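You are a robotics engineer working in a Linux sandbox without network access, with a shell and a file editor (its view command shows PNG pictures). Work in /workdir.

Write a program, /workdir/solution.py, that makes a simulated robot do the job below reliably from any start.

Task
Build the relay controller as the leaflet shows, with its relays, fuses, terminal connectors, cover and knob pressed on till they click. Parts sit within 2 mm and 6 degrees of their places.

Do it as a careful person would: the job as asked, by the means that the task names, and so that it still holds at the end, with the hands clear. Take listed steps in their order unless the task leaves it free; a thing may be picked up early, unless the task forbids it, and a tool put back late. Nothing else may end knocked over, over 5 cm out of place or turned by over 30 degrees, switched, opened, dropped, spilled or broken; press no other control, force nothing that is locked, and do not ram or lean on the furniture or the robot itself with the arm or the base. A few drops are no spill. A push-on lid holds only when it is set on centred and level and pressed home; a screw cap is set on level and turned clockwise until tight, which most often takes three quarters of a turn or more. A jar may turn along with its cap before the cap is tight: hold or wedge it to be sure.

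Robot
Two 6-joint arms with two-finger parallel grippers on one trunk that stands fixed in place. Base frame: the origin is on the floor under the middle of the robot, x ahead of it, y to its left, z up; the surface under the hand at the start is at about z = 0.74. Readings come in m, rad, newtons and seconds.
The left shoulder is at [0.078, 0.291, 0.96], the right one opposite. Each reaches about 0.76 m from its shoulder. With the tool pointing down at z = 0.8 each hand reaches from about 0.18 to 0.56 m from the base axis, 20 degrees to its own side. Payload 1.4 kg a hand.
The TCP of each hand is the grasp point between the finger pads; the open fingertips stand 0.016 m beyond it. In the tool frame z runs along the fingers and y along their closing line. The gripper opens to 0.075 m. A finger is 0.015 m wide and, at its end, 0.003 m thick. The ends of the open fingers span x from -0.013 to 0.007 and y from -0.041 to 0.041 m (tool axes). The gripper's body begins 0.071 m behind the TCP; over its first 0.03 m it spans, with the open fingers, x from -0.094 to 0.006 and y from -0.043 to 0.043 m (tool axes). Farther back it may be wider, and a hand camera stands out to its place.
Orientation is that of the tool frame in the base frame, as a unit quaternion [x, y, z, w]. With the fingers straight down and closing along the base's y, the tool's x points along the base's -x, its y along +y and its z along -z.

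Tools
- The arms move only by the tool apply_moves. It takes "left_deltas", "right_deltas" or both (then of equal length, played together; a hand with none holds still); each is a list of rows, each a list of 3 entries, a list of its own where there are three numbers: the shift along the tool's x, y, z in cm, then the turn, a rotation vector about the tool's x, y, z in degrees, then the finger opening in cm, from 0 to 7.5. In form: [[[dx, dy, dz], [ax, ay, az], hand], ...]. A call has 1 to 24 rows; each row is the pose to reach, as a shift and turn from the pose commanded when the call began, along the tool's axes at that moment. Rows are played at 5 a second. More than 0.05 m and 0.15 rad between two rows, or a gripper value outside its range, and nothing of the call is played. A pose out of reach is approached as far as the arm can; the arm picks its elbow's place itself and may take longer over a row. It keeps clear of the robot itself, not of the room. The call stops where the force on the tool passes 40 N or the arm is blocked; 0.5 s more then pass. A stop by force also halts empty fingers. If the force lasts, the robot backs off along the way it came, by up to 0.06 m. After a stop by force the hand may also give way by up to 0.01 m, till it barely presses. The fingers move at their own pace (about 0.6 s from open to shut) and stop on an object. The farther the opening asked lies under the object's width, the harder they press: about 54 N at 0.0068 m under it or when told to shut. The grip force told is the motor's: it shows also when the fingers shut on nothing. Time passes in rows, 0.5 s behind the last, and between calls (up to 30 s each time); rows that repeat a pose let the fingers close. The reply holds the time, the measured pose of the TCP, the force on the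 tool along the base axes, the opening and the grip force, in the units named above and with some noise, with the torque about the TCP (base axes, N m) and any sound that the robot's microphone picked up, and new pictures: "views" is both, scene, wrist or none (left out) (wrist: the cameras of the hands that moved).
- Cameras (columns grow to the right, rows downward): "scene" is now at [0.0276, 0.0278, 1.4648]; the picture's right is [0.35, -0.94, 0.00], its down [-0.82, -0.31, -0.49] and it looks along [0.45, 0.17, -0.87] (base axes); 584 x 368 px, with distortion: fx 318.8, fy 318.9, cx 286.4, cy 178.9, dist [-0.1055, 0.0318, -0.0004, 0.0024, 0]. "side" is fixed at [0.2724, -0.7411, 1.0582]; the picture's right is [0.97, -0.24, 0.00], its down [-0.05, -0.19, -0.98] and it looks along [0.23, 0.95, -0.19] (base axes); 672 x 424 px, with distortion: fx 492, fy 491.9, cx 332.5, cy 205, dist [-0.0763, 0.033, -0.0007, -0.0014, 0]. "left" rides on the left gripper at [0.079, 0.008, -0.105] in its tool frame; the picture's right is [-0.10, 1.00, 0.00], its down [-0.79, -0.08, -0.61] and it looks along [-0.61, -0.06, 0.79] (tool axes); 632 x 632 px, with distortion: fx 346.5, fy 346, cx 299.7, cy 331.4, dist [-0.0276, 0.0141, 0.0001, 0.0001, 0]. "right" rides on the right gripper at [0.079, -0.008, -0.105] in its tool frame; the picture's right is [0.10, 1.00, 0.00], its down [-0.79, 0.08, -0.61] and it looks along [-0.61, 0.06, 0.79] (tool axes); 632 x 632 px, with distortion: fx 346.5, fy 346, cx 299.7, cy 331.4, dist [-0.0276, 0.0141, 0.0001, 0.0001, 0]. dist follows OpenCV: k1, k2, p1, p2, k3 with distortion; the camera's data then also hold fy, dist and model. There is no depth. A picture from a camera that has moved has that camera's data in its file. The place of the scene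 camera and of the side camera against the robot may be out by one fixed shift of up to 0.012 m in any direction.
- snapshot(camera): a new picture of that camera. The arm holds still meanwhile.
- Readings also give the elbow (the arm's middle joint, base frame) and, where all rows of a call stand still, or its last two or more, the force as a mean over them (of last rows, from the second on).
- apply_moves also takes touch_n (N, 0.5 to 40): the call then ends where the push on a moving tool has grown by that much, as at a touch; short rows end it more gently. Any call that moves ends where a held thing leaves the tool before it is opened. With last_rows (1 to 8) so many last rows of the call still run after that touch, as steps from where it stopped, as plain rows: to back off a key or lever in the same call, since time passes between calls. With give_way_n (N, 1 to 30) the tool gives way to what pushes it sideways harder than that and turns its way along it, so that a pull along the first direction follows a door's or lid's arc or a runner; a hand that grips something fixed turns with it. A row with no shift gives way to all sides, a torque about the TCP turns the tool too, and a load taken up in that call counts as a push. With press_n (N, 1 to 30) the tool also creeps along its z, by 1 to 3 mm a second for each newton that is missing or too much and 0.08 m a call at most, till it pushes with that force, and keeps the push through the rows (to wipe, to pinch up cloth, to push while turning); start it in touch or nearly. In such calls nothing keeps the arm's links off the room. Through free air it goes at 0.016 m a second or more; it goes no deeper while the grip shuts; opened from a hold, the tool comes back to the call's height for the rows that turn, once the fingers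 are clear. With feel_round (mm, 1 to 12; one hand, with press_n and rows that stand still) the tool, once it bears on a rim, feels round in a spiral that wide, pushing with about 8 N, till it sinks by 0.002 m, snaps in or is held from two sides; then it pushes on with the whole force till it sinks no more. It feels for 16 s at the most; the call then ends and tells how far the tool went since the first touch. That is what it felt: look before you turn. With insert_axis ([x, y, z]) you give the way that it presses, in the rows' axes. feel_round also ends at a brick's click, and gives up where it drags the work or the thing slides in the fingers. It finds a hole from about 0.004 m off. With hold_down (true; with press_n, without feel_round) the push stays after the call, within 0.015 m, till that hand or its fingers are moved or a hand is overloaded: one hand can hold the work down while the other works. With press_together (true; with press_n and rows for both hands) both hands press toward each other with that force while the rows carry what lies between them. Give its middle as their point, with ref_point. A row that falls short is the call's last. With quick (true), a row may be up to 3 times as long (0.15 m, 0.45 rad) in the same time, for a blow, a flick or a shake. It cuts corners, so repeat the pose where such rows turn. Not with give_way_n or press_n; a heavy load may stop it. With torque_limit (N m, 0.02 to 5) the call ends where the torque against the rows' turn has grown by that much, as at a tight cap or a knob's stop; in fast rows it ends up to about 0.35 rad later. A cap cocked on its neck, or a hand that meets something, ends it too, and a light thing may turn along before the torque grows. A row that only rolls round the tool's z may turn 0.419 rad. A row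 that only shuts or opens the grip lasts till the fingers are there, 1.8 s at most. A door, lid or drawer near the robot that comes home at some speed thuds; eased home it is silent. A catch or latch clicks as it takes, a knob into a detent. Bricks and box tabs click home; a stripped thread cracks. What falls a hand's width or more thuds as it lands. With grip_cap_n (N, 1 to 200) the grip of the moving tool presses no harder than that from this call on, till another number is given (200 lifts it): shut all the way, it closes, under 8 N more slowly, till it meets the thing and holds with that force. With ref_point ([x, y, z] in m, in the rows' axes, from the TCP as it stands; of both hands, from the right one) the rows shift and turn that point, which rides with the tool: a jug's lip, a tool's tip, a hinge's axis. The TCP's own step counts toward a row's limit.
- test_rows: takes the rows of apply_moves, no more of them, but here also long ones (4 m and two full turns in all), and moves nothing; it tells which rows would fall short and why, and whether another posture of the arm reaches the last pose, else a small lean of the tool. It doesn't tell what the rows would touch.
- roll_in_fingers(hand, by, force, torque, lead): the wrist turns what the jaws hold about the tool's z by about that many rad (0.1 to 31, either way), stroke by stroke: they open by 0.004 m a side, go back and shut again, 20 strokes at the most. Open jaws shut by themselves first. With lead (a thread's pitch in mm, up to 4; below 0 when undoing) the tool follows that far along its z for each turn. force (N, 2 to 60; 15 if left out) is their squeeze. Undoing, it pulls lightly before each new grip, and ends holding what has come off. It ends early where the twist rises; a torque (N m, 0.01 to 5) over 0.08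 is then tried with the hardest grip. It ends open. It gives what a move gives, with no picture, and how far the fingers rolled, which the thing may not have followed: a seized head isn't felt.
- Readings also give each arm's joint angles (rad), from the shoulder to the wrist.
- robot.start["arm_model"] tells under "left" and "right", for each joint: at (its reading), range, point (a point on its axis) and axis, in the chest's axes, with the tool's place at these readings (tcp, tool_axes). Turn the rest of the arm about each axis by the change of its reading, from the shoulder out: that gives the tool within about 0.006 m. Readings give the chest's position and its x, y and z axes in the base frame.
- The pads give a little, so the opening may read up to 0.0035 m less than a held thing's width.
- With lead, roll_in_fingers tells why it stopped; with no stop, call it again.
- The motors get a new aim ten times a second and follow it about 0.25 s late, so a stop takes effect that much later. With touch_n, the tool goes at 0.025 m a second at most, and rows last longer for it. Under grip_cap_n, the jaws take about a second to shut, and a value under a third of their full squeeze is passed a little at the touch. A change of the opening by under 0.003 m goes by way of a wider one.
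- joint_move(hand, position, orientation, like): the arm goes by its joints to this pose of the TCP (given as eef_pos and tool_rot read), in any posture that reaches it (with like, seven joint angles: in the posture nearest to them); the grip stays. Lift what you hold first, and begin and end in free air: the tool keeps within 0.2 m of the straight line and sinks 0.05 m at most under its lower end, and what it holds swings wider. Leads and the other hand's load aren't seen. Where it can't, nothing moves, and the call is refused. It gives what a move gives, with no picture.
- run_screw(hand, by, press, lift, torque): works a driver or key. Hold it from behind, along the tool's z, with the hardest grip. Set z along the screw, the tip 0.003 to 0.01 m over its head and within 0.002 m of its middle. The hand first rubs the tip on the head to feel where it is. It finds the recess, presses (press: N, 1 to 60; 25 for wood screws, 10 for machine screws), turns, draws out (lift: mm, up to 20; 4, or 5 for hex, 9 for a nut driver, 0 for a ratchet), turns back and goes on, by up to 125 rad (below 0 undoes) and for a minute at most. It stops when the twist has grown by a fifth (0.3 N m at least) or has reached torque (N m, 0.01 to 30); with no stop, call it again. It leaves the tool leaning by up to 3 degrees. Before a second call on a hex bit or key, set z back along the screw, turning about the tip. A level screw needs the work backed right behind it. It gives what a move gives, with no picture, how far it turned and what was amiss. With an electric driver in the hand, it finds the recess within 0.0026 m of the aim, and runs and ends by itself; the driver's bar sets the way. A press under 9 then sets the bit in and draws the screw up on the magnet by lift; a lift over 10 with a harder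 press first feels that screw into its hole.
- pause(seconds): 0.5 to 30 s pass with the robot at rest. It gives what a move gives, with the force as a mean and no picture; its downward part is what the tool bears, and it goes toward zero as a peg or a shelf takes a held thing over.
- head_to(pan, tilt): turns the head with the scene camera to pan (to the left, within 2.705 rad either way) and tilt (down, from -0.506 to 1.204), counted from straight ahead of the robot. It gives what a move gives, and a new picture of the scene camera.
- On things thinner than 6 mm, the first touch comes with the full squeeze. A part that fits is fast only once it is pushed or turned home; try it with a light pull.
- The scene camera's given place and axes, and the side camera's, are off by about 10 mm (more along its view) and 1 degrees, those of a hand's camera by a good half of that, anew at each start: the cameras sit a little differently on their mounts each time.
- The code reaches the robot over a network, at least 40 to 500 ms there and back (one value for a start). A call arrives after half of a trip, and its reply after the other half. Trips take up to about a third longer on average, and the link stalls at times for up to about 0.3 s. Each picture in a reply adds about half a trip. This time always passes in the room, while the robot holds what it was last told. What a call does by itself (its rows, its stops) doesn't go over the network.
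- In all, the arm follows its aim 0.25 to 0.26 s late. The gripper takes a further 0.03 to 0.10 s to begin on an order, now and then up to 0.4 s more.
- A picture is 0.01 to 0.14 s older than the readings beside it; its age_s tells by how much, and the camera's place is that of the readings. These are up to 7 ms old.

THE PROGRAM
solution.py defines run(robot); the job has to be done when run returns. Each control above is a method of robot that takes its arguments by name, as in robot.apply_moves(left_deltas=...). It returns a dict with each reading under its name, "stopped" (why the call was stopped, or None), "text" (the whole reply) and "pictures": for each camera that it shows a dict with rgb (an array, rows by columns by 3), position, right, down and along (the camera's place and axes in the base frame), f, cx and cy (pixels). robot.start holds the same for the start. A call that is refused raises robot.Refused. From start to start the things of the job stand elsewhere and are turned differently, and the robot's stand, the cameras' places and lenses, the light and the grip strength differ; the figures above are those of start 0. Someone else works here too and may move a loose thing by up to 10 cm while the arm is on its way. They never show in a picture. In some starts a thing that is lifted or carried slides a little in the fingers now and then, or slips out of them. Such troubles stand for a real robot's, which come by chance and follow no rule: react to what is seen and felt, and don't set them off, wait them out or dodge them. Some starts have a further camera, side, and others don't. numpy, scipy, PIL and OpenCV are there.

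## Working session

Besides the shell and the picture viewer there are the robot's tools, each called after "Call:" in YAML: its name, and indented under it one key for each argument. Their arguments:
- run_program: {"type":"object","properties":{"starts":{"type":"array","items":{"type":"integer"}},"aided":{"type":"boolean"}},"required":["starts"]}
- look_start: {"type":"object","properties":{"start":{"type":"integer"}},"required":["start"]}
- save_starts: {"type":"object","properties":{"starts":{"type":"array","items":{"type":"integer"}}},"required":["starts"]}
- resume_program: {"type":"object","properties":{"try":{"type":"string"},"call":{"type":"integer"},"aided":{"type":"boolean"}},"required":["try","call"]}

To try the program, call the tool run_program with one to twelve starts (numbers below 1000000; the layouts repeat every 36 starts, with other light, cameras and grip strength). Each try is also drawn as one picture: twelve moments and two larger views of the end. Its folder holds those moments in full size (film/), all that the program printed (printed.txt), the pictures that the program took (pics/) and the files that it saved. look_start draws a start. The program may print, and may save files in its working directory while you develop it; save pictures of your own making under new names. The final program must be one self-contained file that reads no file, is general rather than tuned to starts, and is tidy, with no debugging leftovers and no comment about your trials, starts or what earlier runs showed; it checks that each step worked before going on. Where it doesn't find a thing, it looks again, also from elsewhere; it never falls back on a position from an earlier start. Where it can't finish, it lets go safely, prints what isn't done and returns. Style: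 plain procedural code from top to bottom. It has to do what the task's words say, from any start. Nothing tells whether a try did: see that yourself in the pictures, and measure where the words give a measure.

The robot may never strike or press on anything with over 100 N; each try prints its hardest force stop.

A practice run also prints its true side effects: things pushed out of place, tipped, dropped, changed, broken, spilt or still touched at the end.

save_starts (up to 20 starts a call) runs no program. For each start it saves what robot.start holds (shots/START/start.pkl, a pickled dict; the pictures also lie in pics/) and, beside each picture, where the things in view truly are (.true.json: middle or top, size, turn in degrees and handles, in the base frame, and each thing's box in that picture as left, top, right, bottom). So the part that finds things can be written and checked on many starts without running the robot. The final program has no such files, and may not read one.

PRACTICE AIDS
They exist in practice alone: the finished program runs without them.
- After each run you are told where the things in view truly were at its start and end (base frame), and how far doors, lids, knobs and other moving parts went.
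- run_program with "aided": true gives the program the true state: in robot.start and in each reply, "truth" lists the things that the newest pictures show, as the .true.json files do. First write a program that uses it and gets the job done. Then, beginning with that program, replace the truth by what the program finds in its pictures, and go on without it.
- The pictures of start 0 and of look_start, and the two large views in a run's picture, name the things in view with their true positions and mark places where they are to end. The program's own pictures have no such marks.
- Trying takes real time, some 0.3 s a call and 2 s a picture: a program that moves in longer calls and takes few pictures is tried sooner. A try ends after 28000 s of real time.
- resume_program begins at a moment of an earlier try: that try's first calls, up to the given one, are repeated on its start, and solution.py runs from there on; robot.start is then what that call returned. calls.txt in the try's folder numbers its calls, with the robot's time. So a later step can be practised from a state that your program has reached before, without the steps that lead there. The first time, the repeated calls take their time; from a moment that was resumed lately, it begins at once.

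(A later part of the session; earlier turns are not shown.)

```bash
cd /workdir; for s in 257 287 52 53 54 55; do echo "== $s"; python tools/lg.py 048_start$s | grep "DROPTEST\|RETRIEVE\|LOST\|NOPLAN" | sed -E -e 's/ENG[0-9]+.*//' -e 's/ \[[ 0-9.-]*\]//g' -e 's/ via [^]]*//g' -e 's/DROPTEST [A-Z ]*/DROP/g' -e 's/LOST (LEFT|RIGHT) -> NONE//g' -e 's/LIFT_OFF <[A-Z ]*/LO/g' | cut -c1-420; done
```

```text
== 257
#303 606s mount relay: ir.92 [l29] TAK307 .53 SET316 .69 ir.89 [l29] TAK330 .82 APP338 DROP-> NONE@340 ✗340 ✗340 RETRIEVE RELAY@340 ir.86 ir.81 [l29] TAK350 .64 SET358 .71 ir.97 [l29] TAK372 .78 SET380 .76 ir.96 [l29] TAK394 .82 APP402 .80 .81 .82 
#550 1075s mount green connector: io.84 ig.76 [l23] TAK553 .75 SET561 DROP-> NONE@563 ✗563 RETRIEVE GREEN CONNECTOR@563 ig.80 ig.75 [l14] TAK570 .80 APP578 .84 .86 .82 
#711 1385s mount grey connector: ig.85 [r33] TAK714 .61 SET725 DROP-> NONE@727 ✗727 RETRIEVE GREY CONNECTOR@727 ig.24 ✗732 fo- ig.23 ✗736 ig.17 ig.33 ig.17 fo- ig.26 ✗740 ig.21 fo- ig.27 ✗744 ig.63 fo+ LO(353.1,335.8,777.0 @746 [l33] TAK746 .32 .33 ✗751 ✗751 ig.23 ✗754 ig.61 fo+ LO(353.4,334.2,778.6 @756 [l33] TAK756 .26 .27 ✗761 ✗761 ig.23 ✗763 ig.27 ig.29 ig.24 fo- ig.27 ✗767 ig.81 fo+ LO(253.1,-108.5,748.2@769 [NO
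#921 1867s mount orange connector: io.81 [l14] TAK928 .78 APP936 THUD DROP-> NONE@938 ✗938 ✗938 RETRIEVE ORANGE CONNECTOR@938 io.81 io.91 [l13] TAK947 .73 APP955 .36 .74 .77 
== 287
#112 225s mount relay: ir.78 ir.88 ig.01 [l29] TAK115 .00 .00 ✗122 ir.74 ✗124 ir.89 ir.73 [NOPLAN] CLEAR_AWAY <RELAY (513.6,-11.0,740.0 Y65.1)>@126 ir.68 [l14] TAK128 .56 SET136 .44 ir.93 ig.75 [l29] TAK149 .83 APP157 .76 .73 .80 
#189 375s mount relay: ir.72 ir.75 [NOPLAN] ir.71 [NOPLAN] ir.75 [NOPLAN] ir.71 [NOPLAN] ir.75 [NOPLAN] ir.75 [NOPLAN] ir.75 [NOPLAN] ir.73 [NOPLAN] ir.76 [NOPLAN] ir.77 [NOPLAN] ir.75 [NOPLAN] ir.73 [NOPLAN] ir.77 [NOPLAN] ir.75 [NOPLAN] ir.74 [NOPLAN] ir.76 [NOPLAN]
== 52
#285 573s mount relay: ir.98 io.68 [l29] TAK288 .79 APP297 THUD DROP-> NONE@299 ✗299 ✗299 RETRIEVE RELAY@299 iy.82 ir.93 ir.93 [l29] TAK307 .79 APP315 .50 .77 .85 
#347 693s mount relay: ir.75 ig.73 ir.81 [r14] TAK352 .81 SET363 .75 ir.99 [l29] TAK382 .82 APP390 THUD DROP-> NONE@392 ✗392 ✗392 RETRIEVE RELAY@392 ir.84 ir.99 [l29] TAK400 .79 APP408 .51 .75 .73 
#549 1112s mount relay: ir.75 [NOPLAN] CLEAR_AWAY <GREY CONNECTOR (649.7,-22.8,740.@555 ✗557 ir.76 [r14] TAK560 .74 SET569 .65 ir.87 [l29] TAK585 .83 APP593 DROP-> NONE@595 ✗595 ✗595 RETRIEVE RELAY@595 ir.94 ir.94 [l29] TAK603 .80 APP611 .51 .72 .74 
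#638 1288s mount yellow fuse: ig.86 iy.86 [l29] TAK642 .73 APP650 DROP-> NONE@652 ✗652 ✗652 RETRIEVE YELLOW FUSE@652 iy.86 iy.89 [l29] TAK660 .73 APP668 .75 .74 .81 
#924 1846s mount grey connector: ig.50 [l14] TAK927 .66 APP936 DROP-> NONE@938 ✗938 ✗938 RETRIEVE GREY CONNECTOR@938 ig.54 ig.52 [l33] TAK947 .73 APP955 DROP-> NONE@957 ✗957 ✗957 RETRIEVE GREY CONNECTOR@957 ig.47 ig.52 [l33] TAK965 .65 APP973 .72 .84 .76 
== 53
#240 528s mount relay: ir.96 [r14] TAK244 .81 SET252 THUD DROP-> NONE@254 ✗254 RETRIEVE RELAY@254 ir.98 ig.92 ir.99 [r29] TAK260 .82 SET268 DROP-> NONE@270 ✗270 RETRIEVE RELAY@270 ir.98 ir.98 [l29] TAK277 .77 APP285 DROP-> NONE@287 ✗287 ✗287 RETRIEVE RELAY@287 ir.86 ig.58 ir.84 [l29] TAK297 .75 SET305 .79 ir.86 [l29] TAK318 .86 SET326 .76 ir.70 ik.66 [l29] TAK340 .84 APP348 .73 .82 .84 
#444 982s mount relay: ir.79 [l14] TAK448 .68 SET457 DROP-> NONE@459 ✗459 RETRIEVE RELAY@459 ir.18 fo- ir.30 ir.27 fo- ir.18 fo- ir.97 ir.97 [l29] TAK471 .84 APP479 .64 .75 .77 
#648 1425s mount red fuse: ir.83 [r29] TAK653 .65 SET662 DROP-> NONE@664 ✗664 RETRIEVE RED FUSE@664 ir.76 ir.84 [r29] TAK670 .76 SET679 .61 ir.85 [l29] TAK694 .59 APP702 DROP-> NONE@704 ✗704 ✗704 RETRIEVE RED FUSE@704 ir.85 ig.06 ir.87 ig.06 [l29] TAK712 .71 SET720 DROP-> NONE@722 ✗722 RETRIEVE RED FUSE@722 ir.87 ir.86 [l29] TAK729 .71 SET737 .58 ir.92 [l29] TAK752 .74 APP760 .76 .81 .84 
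#1033 2289s mount orange connector: io.76 [r14] TAK1039 .63 SET1047 DROP-> NONE@1049 ✗1049 RETRIEVE ORANGE CONNECTOR@1049 io.74 io.78 [l14] TAK1056 .67 SET1064 .73 io.83 [l14] TAK1080 .68 APP1088 .56 .77 .73 
== 54
#632 1282s mount orange connector: io.76 [r13] TAK638 .72 SET647 .26 io.83 [l13] TAK662 .72 SET670 .70 io.75 [l13] TAK685 .65 APP693 THUD DROP-> NONE@695 ✗695 ✗695 RETRIEVE ORANGE CONNECTOR@695 io.82 io.81 [l14] TAK703 .72 SET711 .75 io.69 [l13] TAK725 .67 APP733 .41 .69 .69 
#812 1652s mount knob: ik.71 [l22] TAK815 .53 APP824 THUD DROP-> NONE@826 ✗826 ✗826 RETRIEVE KNOB@826 ik.74 ik.84 [l22] TAK835 .65 APP844 .48 .82 .85 
== 55
#641 1290s mount orange connector: ig.14 io.87 [r16] TAK650 .62 SET659 DROP-> NONE@661 ✗661 RETRIEVE ORANGE CONNECTOR@661 fo- fo- fo- fo- fo- fo- io.84 fo+ LO(515.4,-34.5,753.@682 [r14] TAK682 .71 SET691 .56 io.85 [r13] TAK706 .69 SET714 .72 io.80 [l14] TAK731 .74 APP739 DROP-> NONE@741 ✗741 ✗741 RETRIEVE ORANGE CONNECTOR@741 io.87 io.78 [l14] TAK749 .70 APP757 .31 .87 .80 
#856 1721s mount knob: ik.75 [l22] TAK859 .64 APP867 DROP-> NONE@869 ✗869 ✗869 RETRIEVE KNOB@869 ik.64 fo+ LO(395.3,376.6,793.1 Y32.2 T0.9@873 [l22] TAK873 .57 SET881 .58 ik.72 [l22] TAK896 .65 APP904 THUD THUD DROP-> NONE@906 ✗906 ✗906 RETRIEVE KNOB@906 ik.17 ik.17 ik.14 ik.14 fo- ik.11 ik.25 ik.18 ik.27 fo- ik.26 ik.17 ik.26 ik.16 fo- ik.13 ik.05 ik.05 fo- ik.04 ik.06 ik.03 fo- ik.19 ik.12 ik.07 fo- RETRIEVE KNOB@9
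```

```bash
cd /workdir; ls; wc -l src/*.py
```

```text
Gt.pkl
build.sh
dev
devsol.py
fallback_040.py
ffit.pkl
lay_a.png
lay_b.png
pics
runs
shots
solution.py
src
src_036
src_039
src_044
start0
state_a.pkl
state_b.pkl
state_c.pkl
state_d.pkl
state_e.pkl
state_f.pkl
state_g.pkl
state_h.pkl
state_i.pkl
state_j.pkl
stiff.pkl
tools
v.png
v2.png
v3.png
   141 src/a_base.py
   139 src/b_shapes.py
   279 src/c_vision.py
   188 src/d_motion.py
    81 src/e_calib.py
   100 src/f_parts.py
    69 src/g_room.py
   166 src/h_plan.py
    25 src/i_unit.py
   216 src/j_world.py
   425 src/k_hands.py
   266 src/l_fit.py
  2095 total
```

```bash
cd /workdir; cat src/h_plan.py
```

```text
# ---------------------------------------------------------------- planning

BUILDER = "left"   # the hand that fits the parts; the other one only brings them within its reach
MOVE_COST, FUSE_PITCH = 30, -43
LARGE = ("housing", "board", "cover", "tray")
HANDLES = {"housing": slab(0, 0, 40, 16.5, (4, 8.9), SHELL), "board": slab(0, 0, 25, 17.2, (0, 10.7), SOCKET)}
DEPTHS = {"housing": [4.4], "board": [8], "cover": [13], "relay": [9], "knob": [11], "fuse": [14],
          "connector": [11, 6.5]}
WORK_ZONE = np.array([(-100, -68), (175, 68)])   # corners around the housing, with room for the tilted hand


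def family(kind):
    return kind.split()[-1]


def rest_of(pose):
    """The one of the plain attitudes that a pose is nearest to."""
    return RESTS[(RESTS[:, 2, :3] @ pose[2, :3]).argmax()]


def grip_on(corners, attitude, depth, pitch, lean=0, along=0):
    """The tool's pose and opening for gripping a solid, seen in an attitude in which the fingers close along y."""
    box = carry(attitude, corners)
    (x, y, _), (length, width, _) = (box.min(0) + box.max(0)) / 2, np.ptp(box, axis=0)
    share = np.clip(pitch / 43, -1, 1)
    x += along + share * (np.clip(length / 2 - 3.2, 0, 5) if pitch < 50 else 52 - pitch) - 2 * (1 - abs(share))
    z = box[:, 2].max() - max(depth, 7 * bool(lean) + width / 2 * np.tan(np.radians(abs(lean)))) + 2.5 * abs(share)
    return inv(attitude) @ shift(x, y, z) @ pointing(0, pitch, lean) @ shift(-1.3, 0, -16), round(width)


def grips_at_rest(kind, rest, makeshift):
    """Ways to grip a thing lying in some attitude: tool pose in its frame, width, cost, and if it suits fitting."""
    upright, sort, shape, grips = bool(rest[2, 2] > 0.5), family(kind), SHAPES[kind], []
    for yaw in range(0, 360, 180 if kind in LARGE else 15):
        attitude, askew = turn(Z, yaw) @ rest, 0 if sort == "knob" and upright else abs((yaw + 45) % 90 - 45)
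        endwise = abs(attitude[1, 2]) > 0.75
        corners = shape["corners"] if endwise or askew else HANDLES.get(kind, shape["solids"][0])[0]
        deepest = min(np.ptp(carry(rest, corners)[:, 2]) - 1, 12)
        depths = DEPTHS[sort] if upright else [deepest] + [0.6 * deepest] * makeshift
        pitches = [0, 32, 45, 52] * makeshift if askew else [0, 10, 20, -12] + [32, 45] * (sort != "board")
        if kind not in LARGE:
            pitches += [55, -22, -31] * makeshift + ([] if askew else [52] + [FUSE_PITCH] * upright)
        leans = [0, -14, 14, -22, 22] if sort == "cover" and makeshift else [0]
        places = [0, -35, 35, -65, 65] if sort == "cover" else [0, -35, 35] if kind in LARGE else [0]
        for depth, pitch, lean, along in lattice(depths, pitches, leans, places):
            grip, width = grip_on(corners, attitude, depth, pitch, lean, along)
            fits = upright and not (lean or along or askew) and (width > 20 or sort not in ("relay", "fuse"))
            fits = fits and (abs(pitch) <= 20 if kind in LARGE else pitch in (0, FUSE_PITCH * (sort == "fuse")))
            cost = 25 * endwise + 4 * (depth < depths[0]) + abs(lean) + askew + abs(along) / 3
            grips.append((grip, width, cost, fits))
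    if sort == "housing" and makeshift:
        for x, yaw, pitch in lattice([-85, 85], [-90, 90], [0, 20, 32, 45]):
            grips.append((*grip_on(slab(x, 0, 5, 9, (0, 16), SHELL)[0], turn(Z, yaw), 11, pitch), 40, False))
    return grips


def efforts(hand, layers, poses, grips, widths):
    """How awkward it is for a hand to hold a thing at each pose in each grip, and the room that it has there."""
    tools = poses[:, None] @ grips
    cost, grades, spare = np.full(tools.shape[:2], np.inf), np.zeros(tools.shape[:2], int), np.zeros(tools.shape[:2])
    steep = tools[..., 2, 2] < -0.55
    spare[steep] = np.minimum(leeway(hand, tools[steep]), leeway(hand, shift(0, 0, 25) @ tools[steep]))
    for width in np.unique(widths):
        chosen = (spare > 0.5) & (widths == width)
        if chosen.any():
            grades[chosen] = room(layers, tools[chosen], gripper_points(width))
            cost[chosen] = (MARGIN_COSTS[grades[chosen]] + 60 / (spare[chosen] + 1)
                            + slant(tools[chosen][:, :3, 2], -UP) / 6)
    return cost, grades


def free_places(thing, layers, rests, wanted=lambda spots: True):
    """Poses at which a thing may be set down on the table in some attitudes, with room to grip it anew."""
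    spots, shape = lattice(np.arange(235.0, 540, 12), np.arange(-230.0, 680, 12)), thing["shape"]
    free = cv2.distanceTransform((layers[0] == 0).astype(np.uint8), cv2.DIST_L2, 3).take(cells(spots))
    free = np.minimum(free, 90) * on_table(spots[:, None], 45) * wanted(spots)
    merit = free - norm(spots - (330, 120), axis=1) / 40
    spots = spots[[k for k in best_distinct(merit, spots[:, None], 50, 26) if free[k] > 0]]
    poses = []
    for rest in rests:
        turned = np.array([resting(shape, turn(Z, yaw) @ rest, np.zeros(3), TABLE_Z) for yaw in range(0, 360, 30)])
        placed, foot = (shift(*spots.T, 0)[:, None] @ turned).reshape(-1, 4, 4), footprint(shape, rest, 6)
        poses.append(placed[(room(layers, placed, foot) == len(layers)) & on_table(carry(placed, foot), 10)])
    return np.concatenate(poses)


def over_tray(points):
    """Which of some points lie over the tray."""
    over = [(np.abs(carry(inv(tray["pose"]), points)[:, :2]) < tray["shape"]["high"][:2] - 4).all(1)
            for tray in known("tray")]
    return np.any([np.zeros(len(points), bool), *over], axis=0)


def may_stick(thing):
    """True of a fuse that stands with its blades in the tray."""
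    return family(thing["kind"]) == "fuse" and thing["pose"][2, 2] > 0.9 and over_tray(outskirts(thing)).any()


def plan(thing, goals, goal_costs, fitting):
    """The first move on the cheapest way, by way of free places, to bring a thing to one of the goal poses; or None."""
    layers, rest, count = relief(thing), rest_of(thing["pose"]), len(goals)
    rests = [RESTS[0]] if rest[2, 2] > 0.5 else [RESTS[0], rest] if rest[2, 2] > -0.5 else RESTS[[0, 1, 5]]
    stable = rests
    if family(thing["kind"]) == "fuse":
        rests, stable = np.unique([rest, *RESTS[:3]], axis=0), RESTS[0 if may_stick(thing) else 1:3]
    for staged, makeshift, most_moves in ((False, False, 2), (True, False, 7), (True, True, np.inf)):
        ways = [grip for each in rests for grip in grips_at_rest(thing["kind"], each, makeshift)]
        grips, widths, costs, fits = map(np.array, zip(*ways))
        poses = np.concatenate([goals, [thing["pose"]]] + ([free_places(thing, layers, stable)] if staged else []))
        cost, grades = map(np.array, zip(*[efforts(hand, layers, poses, grips, widths) for hand in SIDE]))
        for tried in thing.get("tried", []):
            cost[:, count] += 15 * (np.abs(grips - tried).max((1, 2)) < 0.01)
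        if may_stick(thing):   # the other hand needs the greater part of the tray
            on_own_side = np.array(list(SIDE.values())) * (thing["pose"] - known("tray")[0]["pose"])[1, 3] > 0
            cost[~on_own_side, count] = np.inf
        if fitting:
            cost[:, :count] += np.where(fits & (np.array(list(SIDE)) == BUILDER)[:, None, None], 0, np.inf)
        left_to_do = np.r_[goal_costs - np.min(goal_costs), np.full(len(poses) - count, np.inf)]
        for _ in range(4):
            onward = cost + left_to_do[:, None] + costs
            onward[:, count] = np.inf
            total = cost + onward.min(1, keepdims=True) + MOVE_COST
            left_to_do[count:] = total.min((0, 2))[count:]
        if left_to_do[count] < most_moves * MOVE_COST:
            hand, grip = np.unravel_index(total[:, count].argmin(), (len(SIDE), len(grips)))
            target = onward[hand, :, grip].argmin()
            return dict(hand=list(SIDE)[hand], grip=grips[grip], width=widths[grip], target=poses[target],
                        goal=target if target < count else None, margins=MARGINS[grades[hand, [count, target], grip]])
    return None


def distance_to_zone(sites, points):
    """How far the nearest of some points lies outside the work zone of a housing at each site."""
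    local = carry(inv(sites), points)[..., :2]
    return norm(np.maximum(0, np.maximum(WORK_ZONE[0] - local, local - WORK_ZONE[1])), axis=-1).min(-1)


def outskirts(thing):
    return carry(thing["pose"], thing["shape"]["points"][::7])


def site_costs(housing, sites):
    """How ill each pose of the housing suits the work to be done on it, counting what would have to be cleared away."""
    out = sites[:, :2, 3] - shoulder(BUILDER)[:2]
    cost = ((norm(out, axis=1) - 375) / 18) ** 2 + (np.einsum("ni,ni->n", unit(out), sites[:, :2, 0]) / 0.17) ** 2
    tools = np.concatenate([shift(np.array([20, 37]), 0, 27) @ pointing(0, FUSE_PITCH) @ shift(0, 0, -16)]
                           + [shift(x, y, 42) @ pointing(np.array([0, 180])) for x in (-60, 60) for y in (-41, 41)])
    cost += 150 / np.maximum(leeway(BUILDER, sites[:, None] @ tools).min(1), 1e-3)
    cost[~on_table(carry(sites, housing["shape"]["corners"]), 20)] = np.inf
    for thing in things:
        if thing is not housing:
            distance = distance_to_zone(sites, outskirts(thing))
            clearing = {"tray": 1e4, "leaflet": 1e4, "board": 70, "cover": 60}.get(thing["kind"], 30)
            cost += np.where(distance > 0, 6 * np.exp(-distance / 15), clearing)
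    return cost


def best_sites(housing):
    """The poses for the housing that suit the work best, and their costs."""
    radius, bearing, yaw = lattice(np.arange(320, 461, 14), np.arange(-50, 51, 2.5), [-105, -90, -75, 75, 90, 105]).T
    sites = shift(*shoulder(BUILDER)[:2], TABLE_Z) @ turn(Z, bearing) @ shift(radius, 0, 0) @ turn(Z, yaw)
    cost = site_costs(housing, sites)
    chosen = best_distinct(-cost, carry(sites, [(-90, 0, 0), (90, 0, 0)]), 30, 8)
    return sites[chosen], cost[chosen]
```

```bash
cd /workdir; cat src/k_hands.py
```

```text
# ---------------------------------------------------------------- travelling

SAFE_Z = TABLE_Z + 82
FINGERTIP = np.array([1.3, 0, 16])   # in the tool's frame


def radial(hand, points):
    """The heading of points from an arm's shoulder, and their distance from it."""
    out = (points - shoulder(hand))[..., :2]
    return heading(out), norm(out, axis=-1)


def lowest(hand, poses):
    """The height of the lowest point of a hand and its load."""
    load = arms[hand]["load"]
    points = [(0, 0, 16), *lattice([-96, 9], [-66, 66], [-60]), *lattice([101], [-26, 26], [-101])]
    if load:
        points += list(carry(inv(load["grip"]), load["shape"]["corners"] - (0, 0, 15 * (load["kind"] in LARGE))))
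    return carry(poses, points)[..., 2].min(-1)


def way_up(hand, pose):
    """Poses that lead from one near the table to a safe height, and then in from the leaflet."""
    bearing, distance = radial(hand, pose[:3, 3])
    inward = np.arange(0, 200, 4)[:, None] * -turn(Z, bearing)[:2, 0]
    raised = shift(*inward.T, max(0, SAFE_Z - lowest(hand, pose))) @ pose
    first, easy = ((leeway(hand, raised) > spare).argmax() for spare in (1, 6))
    return [raised[first], raised[int(np.clip((distance - 520) / 4, max(first, easy * (easy < 10)), len(raised) - 1))]]


def travel(hand, goal, gap=None):
    """Takes a hand to a safe height over a pose, the other hand having made way; false if it was stopped."""
    for other in SIDE:
        if other != hand:
            park(other)
    arms[hand]["parked"] = False
    return fly(hand, goal, gap)


def fly(hand, goal, gap=None):
    here, (up, out), (down, back) = tool(hand), way_up(hand, tool(hand)), way_up(hand, goal)
    rise, path = straight(here, up), []
    if up[2, 3] > here[2, 3] + 20:
        rise = straight(here, shift(0, 0, 16) @ here, 9) + straight(shift(0, 0, 16) @ here, up) + [up]
    if norm((here - goal)[:2, 3]) > 40 or slant(here[:3, :3].T, goal[:3, :3].T).max() > 20:
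        path += straight(up, out) * int(norm(up - out) > 1)
        arc = np.array(sweep(hand, out, back))
        arc[:, 2, 3] += np.maximum(0, SAFE_Z - lowest(hand, arc))
        path += list(arc) + [back] * 3
    else:
        path += straight(up, down) + [down] * 3
    if gap in (None, arms[hand]["gap"]) or up[2, 3] < here[2, 3] + 5:
        arrived = play(hand, rise + path, gap)
    else:
        arrived = play(hand, rise) and drive(hand, inverse(hand, np.array(path)), gap)
    return arrived and (path[-1] is down or norm(back - down) < 1 or move(hand, down))


def park(hand):
    if not arms[hand]["parked"]:
        arms[hand]["parked"] = fly(hand, shift(110, 555 * SIDE[hand], 1000) @ pointing(79 * SIDE[hand]), 75)


def viewpoint(hand, target, postures, distance):
    """The first pose in reach, of some rolls, pitches and outward tilts, from which the camera sees a target."""
    roll, pitch, outward = np.transpose(postures)
    poses = turn(Z, radial(hand, target)[0]) @ turn(Y, -outward) @ pointing(roll, pitch)
    poses[:, :3, 3] = target - poses[:, :3, :3] @ carry(arms[hand]["eye"], [distance * unit(np.array([0, -0.3, 1]))])[0]
    poses[:, 2, 3] += np.maximum(0, SAFE_Z - lowest(hand, poses))
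    usable = (leeway(hand, poses) > 5) & (room(relief(), poses, gripper_points(75)) == len(MARGINS) - 1)
    return poses[usable.argmax()] if usable.any() else None


def look_at(hand, target, postures, distance):
    """A picture of a place on the table from a hand's camera, or None."""
    pose = viewpoint(hand, target, postures, distance)
    if pose is None or not travel(hand, pose, 75):
        return None
    settle(hand, pose, 12)
    return look(hand)


# ---------------------------------------------------------------- getting ready

HEAD_POSES = [(0.15, 0.9), (0.5, 0.85), (-0.25, 0.95)]
CALIBRATION_POSTURES = [(0, 0), (0, 28), (-45, 15), (-90, 0), (-90, -25), (45, -10), (90, 0), (90, 25)]


def survey(number=0):
    for hand in SIDE:
        park(hand)
    return overview(*HEAD_POSES[number % len(HEAD_POSES)])


def find_all_large():
    """Finds the tray, the board, the cover and the housing with the head's camera; gives those sightings."""
    sightings = []
    for number in range(len(HEAD_POSES)):
        view = survey(number)
        find_leaflet(view)
        for kind in ("tray", "board", "cover", "housing"):
            result = None if known(kind) else find_large(view, kind)
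            if result:
                things.append(dict(kind=kind, shape=SHAPES[kind], pose=levelled(kind, result["pose"])))
                sightings.append(sighting(view, things[-1], result))
        find_leaflet(view)
        if all(known(kind) for kind in LARGE):
            break
    if not all(known(kind) for kind in ("board", "cover", "housing")):
        raise RuntimeError("the housing, the board or the cover is not to be seen")
    return sightings


def look_at_marks(hand, marks, number):
    """A picture of one of the large things in one of the calibration postures, or None if none is in reach."""
    for outward in (0, 15, 30, 45):
        posture = [(*CALIBRATION_POSTURES[number], outward)]
        in_reach = [mark["pose"][:3, 3] for mark in marks
                    if viewpoint(hand, mark["pose"][:3, 3], posture, 290) is not None]
        if in_reach:
            return look_at(hand, in_reach[-1 if number == 1 else number % len(in_reach)], posture, 290)
    return None


def calibrate(sightings):
    """Looks at the large things in many postures, to learn where the hands and cameras truly are."""
    for hand in SIDE:
        count = 0
        marks = [thing for thing in things if thing["kind"] in LARGE]
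        marks.sort(key=lambda thing: radial(hand, thing["pose"][:3, 3])[1])
        for number in range(len(CALIBRATION_POSTURES)):
            view = look_at_marks(hand, marks, number)
            for mark in marks if view else []:
                shown = in_plain_sight(view, outskirts(mark), covered(view, view["screens"], 5)).mean() > 0.7
                if shown and norm(mark["pose"][:3, 3] - view["pose"][:3, 3]) < 430:
                    result = sight(view, mark, 35 if count < 3 else 14, True)
                    if result["share"] > 0.55:
                        sightings.append(sighting(view, mark, result))
                        count += 1
            if count and (number < 3 or number == len(CALIBRATION_POSTURES) - 1):
                solve_calibration(sightings)
        if count < 3 and hand == BUILDER:
            raise RuntimeError("the hand's camera does not make out the large parts")
    solve_calibration(sightings)


def get_ready():
    for hand in SIDE:
        park(hand)
        find_fingers(hand)
    calibrate(find_all_large())
    view = survey()
    find_leaflet(view)
    notice(view)


# ---------------------------------------------------------------- seeking, taking and setting down

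def look_near(thing, number):
    """A near picture of a thing, from another side for each number, or None."""
    target = middle_of(thing)
    first = thing.get("taker") or (BUILDER if radial(BUILDER, target)[1] < 575 else None)
    hands = sorted(SIDE, key=lambda hand: (hand != first, radial(hand, target)[1]))
    postures = lattice(np.roll([0, 40, -40], -number), [12, 25, 38, 0, -15], [0])
    view = look_at(hands[0], target, postures, 290 if thing["kind"] in LARGE else 195)
    return view or look_at(hands[0], target, postures, 340) or look_at(hands[1], target, postures, 300)


def inspect(thing, number=0):
    """Looks at a thing from near; true if it is there, and then its pose is exact."""
    target, view = middle_of(thing), look_near(thing, number)
    seen = notice(view) if view else []
    for other in seen:
        if other["kind"] in PAINTS and (other is thing or not other["sure"]) and norm(middle_of(other) - target) < 85:
            other["sure"] = examine(view, other)
    if thing["kind"] == "housing" and thing["shape"] is SHAPES["housing"] and view:
        mark = yellow_end(view, thing["pose"])
        thing["pose"] = thing["pose"] @ turn(Z, 180 * (mark < 0))
        if abs(mark) < 0.3:
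            return False
    return any(other is thing for other in seen) and thing.get("sure", True)


def locate(kind):
    """A loose part of some kind, freshly seen from near; it is sought anew where it is not found."""
    for number in range(9):
        while link["fallen"]:
            retrieve(link["fallen"].pop())
        candidates = sorted(known(kind), key=lambda thing: (-thing.get("handled", 0), thing.get("doubts", 0),
                                                            radial(BUILDER, middle_of(thing))[1]))
        if candidates and candidates[0].get("doubts", 0) < 2:
            thing, before = candidates[0], middle_of(candidates[0])
            failures = thing.get("doubts", 0) + len(thing.get("tried", []))
            if inspect(thing, failures) and norm(middle_of(thing) - before) < 40:
                thing["doubts"] = 0
                return thing
            thing.update(doubts=thing.get("doubts", 0) + 1, handled=0)
            continue
        view = survey(number)
        notice(view)
        if kind in PAINTS and not known(kind) and number % 3 == 2:
            retrieve(kind)
        for thing in candidates:
            thing["doubts"] = 0
            result = find_large(view, kind) if kind in LARGE else None
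            if result:
                thing["pose"] = levelled(kind, result["pose"])
    raise RuntimeError(f"the {kind} is not to be found")


def refit(view, shape, pose, firmness, others, reach):
    """Fits a body that may lie some mm off its expected pose, in its plane of freedom."""
    results = [fit(view, shape, pose, firmness, others, (6, 4, 3, 2))]
    if results[0]["share"] < 0.62:
        spreads, axes = np.linalg.eigh(inv(firmness))
        offsets = lattice(*[np.linspace(-reach, reach, 9)] * 3) * np.sqrt(spreads[3:]) @ axes[:, 3:].T
        trials = np.array([pose @ twist(offset) for offset in offsets])
        results += [fit(view, shape, trial, firmness, others, (5, 3, 2), pose)
                    for trial in by_edges(view, shape, pose, trials, others, 2)]
    return max(results, key=lambda result: result["share"] + 0.06 * (result is results[0]))


def neighbours(thing):
    return bodies(other for other in things if other is not thing and (other.get("sure") or other["kind"] in LARGE)
                  and norm((outskirts(other) - middle_of(thing))[:, :2], axis=1).min() < 70)


def holds(hand):
    return opening(hand) > 2.5


def touch_tray(helper, tray, hand):
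    """Sets the shut fingertips of a helping hand on the tray, clear of the other hand; gives that pose, or None."""
    x, y, yaw, pitch = lattice(spread(90, 10), spread(80, 20), np.arange(0, 360, 30), [0, 35, 48, -35]).T
    poses = shift(x, y, tray["shape"]["high"][2] + 2) @ pointing(yaw, pitch) @ shift(*-FINGERTIP)
    body = shape_of([block(*(np.array(box) + (-22, 22)), FINGER) for box in GRIPPER_BODY], 50)
    things.append(dict(kind="hand", shape=body, pose=tool(hand)))
    cost = efforts(helper, relief(), tray["pose"][None], poses, np.zeros(len(poses), int))[0][0]
    away = (carry(tray["pose"] @ poses, [FINGERTIP]) - carry(things.pop()["pose"], [FINGERTIP]))[:, 0, :2]
    cost += np.where(away[:, 1] * SIDE[helper] > 50, norm(away, axis=1) / 1.5, np.inf)
    pose, arms[helper]["parked"] = tray["pose"] @ poses[cost.argmin()], False
    if not (np.isfinite(cost.min()) and fly(helper, pose, 0) and glide(helper, pose, (22, 9, 3))):
        return None
    land(helper, 3)
    return pose


def work_loose(hand, tray):
    """Rocks the load out of the tray while the other hand holds that down; false if it stays fast."""
    helper, = set(SIDE) - {hand}
    grip, hold, free = arms[hand]["load"]["grip"], touch_tray(helper, tray, hand), False
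    start, arms[hand]["asked"] = tool(hand) @ inv(grip), inverse(hand, tool(hand))
    if hold is None:
        return False
    for stroke in range(24):
        if support(helper) < 14:
            arms[helper]["asked"] = inverse(helper, tool(helper))
            bear(helper, unloaded(helper, hold, FINGERTIP), -24 * UP, FINGERTIP, 8)
        bear(hand, start @ turn(X, 14 * (-1) ** stroke) @ grip, 7 * UP, FINGERTIP, 8)
        free = (tool(hand) @ inv(grip) - start)[2, 3] > 14 and support(helper) >= 14
        if free:
            break
    bear(hand, shift(0, 0, 30 * free) @ start @ grip, 0 * UP, FINGERTIP)
    relax(helper, FINGERTIP)
    lift_clear(helper)
    return free


def take(thing, move):
    """Grips a thing as planned; false if it was not where it had been or was not caught."""
    hand, gap = move["hand"], move["width"] + 8 + min(10, 2 * move["margins"][0] - 2)
    stuck = may_stick(thing)
    thing.update(tried=thing.get("tried", []) + [move["grip"]], taker=hand)
    if not travel(hand, thing["pose"] @ move["grip"], gap):
        return False
    for near in (True, False):
        if near:
            glide(hand, thing["pose"] @ move["grip"], (40, 24))
        else:
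            settle(hand, way_up(hand, thing["pose"] @ move["grip"])[0], 8)
        view = look(hand)
        firmness = slack(thing["pose"], UP, *((6, 3, 8, 0.25) if stuck else (3.5, 3, 3, 0.25)))
        result = refit(view, thing["shape"], thing["pose"], firmness, view["screens"] + neighbours(thing), 3)
        if result["share"] > 0.42 and norm((result["pose"] - thing["pose"])[:3, 3]) < 13:
            break
    else:
        return False
    goal = result["pose"] @ move["grip"]
    if not glide(hand, goal, (13, 4, 0) if near else (40, 24, 13, 4, 0)):
        return False
    x, _, z, _, pitch, _ = untwist(inv(goal) @ tool(hand))
    set_fingers(hand, 0)
    if not holds(hand) or (move["goal"] is not None and abs(opening(hand) + 1.2 - move["width"]) > 3.5):
        set_fingers(hand, gap)
        return False
    forget(thing)
    thing.update(grip=move["grip"] @ shift(x, 0, z) @ turn(Y, pitch), handled=link["reply"]["clock"],
                 tried=[], taker=None)
    arms[hand]["load"] = thing
    if stuck and not work_loose(hand, known("tray")[0]):
        things.append(let_go(hand, 10))
    return arms[hand]["load"] is not None


def lift_clear(hand):
    path = straight(tool(hand), shift(0, 0, 32) @ tool(hand), 9)
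    play(hand, path + path[-1:])


def let_go(hand, slackness):
    """Opens the fingers a little and lifts them clear; the thing counts as lying where it was held."""
    thing, arms[hand]["load"] = arms[hand]["load"], None
    thing["pose"] = tool(hand) @ inv(thing["grip"])
    set_fingers(hand, opening(hand) + slackness)
    lift_clear(hand)
    return thing


def lost(hand):
    """Notes that a thing has left the fingers, somewhere on the way."""
    thing, arms[hand]["load"] = arms[hand]["load"], None
    if thing["kind"] in PAINTS:
        link["fallen"].append(thing["kind"])
    else:
        thing["pose"] = levelled(thing["kind"], tool(hand) @ inv(thing["grip"]))
        things.append(thing)


def in_fingers(view, thing, looseness):
    """Where a load is expected in a picture, and how firmly; a fuse, seen from above, does not show its tilt."""
    pose = view["tool"] @ inv(thing["grip"])
    spin = 0.1 if family(thing["kind"]) == "fuse" else 3 * looseness
    return pose, slack(pose, view["tool"][:3, 1], 1.5 * looseness, spin, 0.5 * looseness, 0.8 * looseness)


def check_grip(hand, view, others, reach):
    """Measures how the load sits in the fingers, in which it may have slid."""
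    thing = arms[hand]["load"]
    result = refit(view, thing["shape"], *in_fingers(view, thing, 1), view["screens"] + others, reach)
    if result["share"] > 0.4:
        thing["grip"] = inv(result["pose"]) @ view["tool"]


def carry_to(hand, pose):
    """Brings the load over a pose; false if it was lost."""
    for _ in range(3):
        if travel(hand, pose @ arms[hand]["load"]["grip"]) or not holds(hand):
            break
    if not holds(hand):
        lost(hand)
    return holds(hand)


def set_down(hand, pose, margin=6):
    """Sets the load down on the table; false if it was lost on the way or if the place is taken."""
    thing = arms[hand]["load"]
    if not (carry_to(hand, pose) and glide(hand, pose @ thing["grip"], (25,))):
        return False
    check_grip(hand, look(hand), [], 3)
    if not glide(hand, pose @ thing["grip"], (10, 3)):
        return False
    land(hand, 2.5)
    let_go(hand, 8 + min(6, 2 * margin - 2))
    thing.update(pose=pose, sure=True)
    things.append(thing)
    return True


def steady_rests(part):
    return RESTS[1:3] if family(part["kind"]) == "fuse" else RESTS[:1]


def set_aside_load(hand):
    """Sets what a hand holds, if anything, down at a free place."""
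    part = arms[hand]["load"]
    if part is None:
        return
    layers = relief()
    places = free_places(part, layers, steady_rests(part))
    cost = efforts(hand, layers, places, part["grip"][None], np.array([round(opening(hand))]))[0][:, 0]
    while arms[hand]["load"]:
        if not np.isfinite(cost).any():
            raise RuntimeError(f"there is no room to set the {part['kind']} down")
        set_down(hand, places[cost.argmin()])
        cost[norm((places - places[cost.argmin()])[:, :2, 3], axis=1) < 60] = np.inf


def transfer(move):
    """Sets the load down as planned, or else anywhere; true if it is at the planned place."""
    done = set_down(move["hand"], move["target"], move["margins"][1])
    set_aside_load(move["hand"])
    return done


def lift_off(part):
    """Takes a small part from a large thing and sets it on the table; true if it was caught."""
    things.append(part)
    places = free_places(part, relief(), steady_rests(part))
    move = plan(part, places, np.zeros(len(places)), False)
    caught = move is not None and take(part, move)
    forget(part)
    if caught:
        transfer(move)
    return caught


def retrieve(kind):
    """Seeks a small part that has fallen, first on the table and then on the large things, and lifts it off them."""
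    before, tried = [id(thing) for thing in known(kind)], []
    notice(survey())
    for carrier in [thing for each in LARGE for thing in known(each)]:
        for number in range(6):
            if any(inspect(thing) for thing in known(kind) if id(thing) not in before):
                return
            view = look_near(carrier, number)
            part = find_on(view, carrier, kind) if view and notice(view) else None
            if part is None and number >= 2:
                break
            if part:
                part["tried"] = tried
                if lift_off(part):
                    return
                tried = part["tried"]
```

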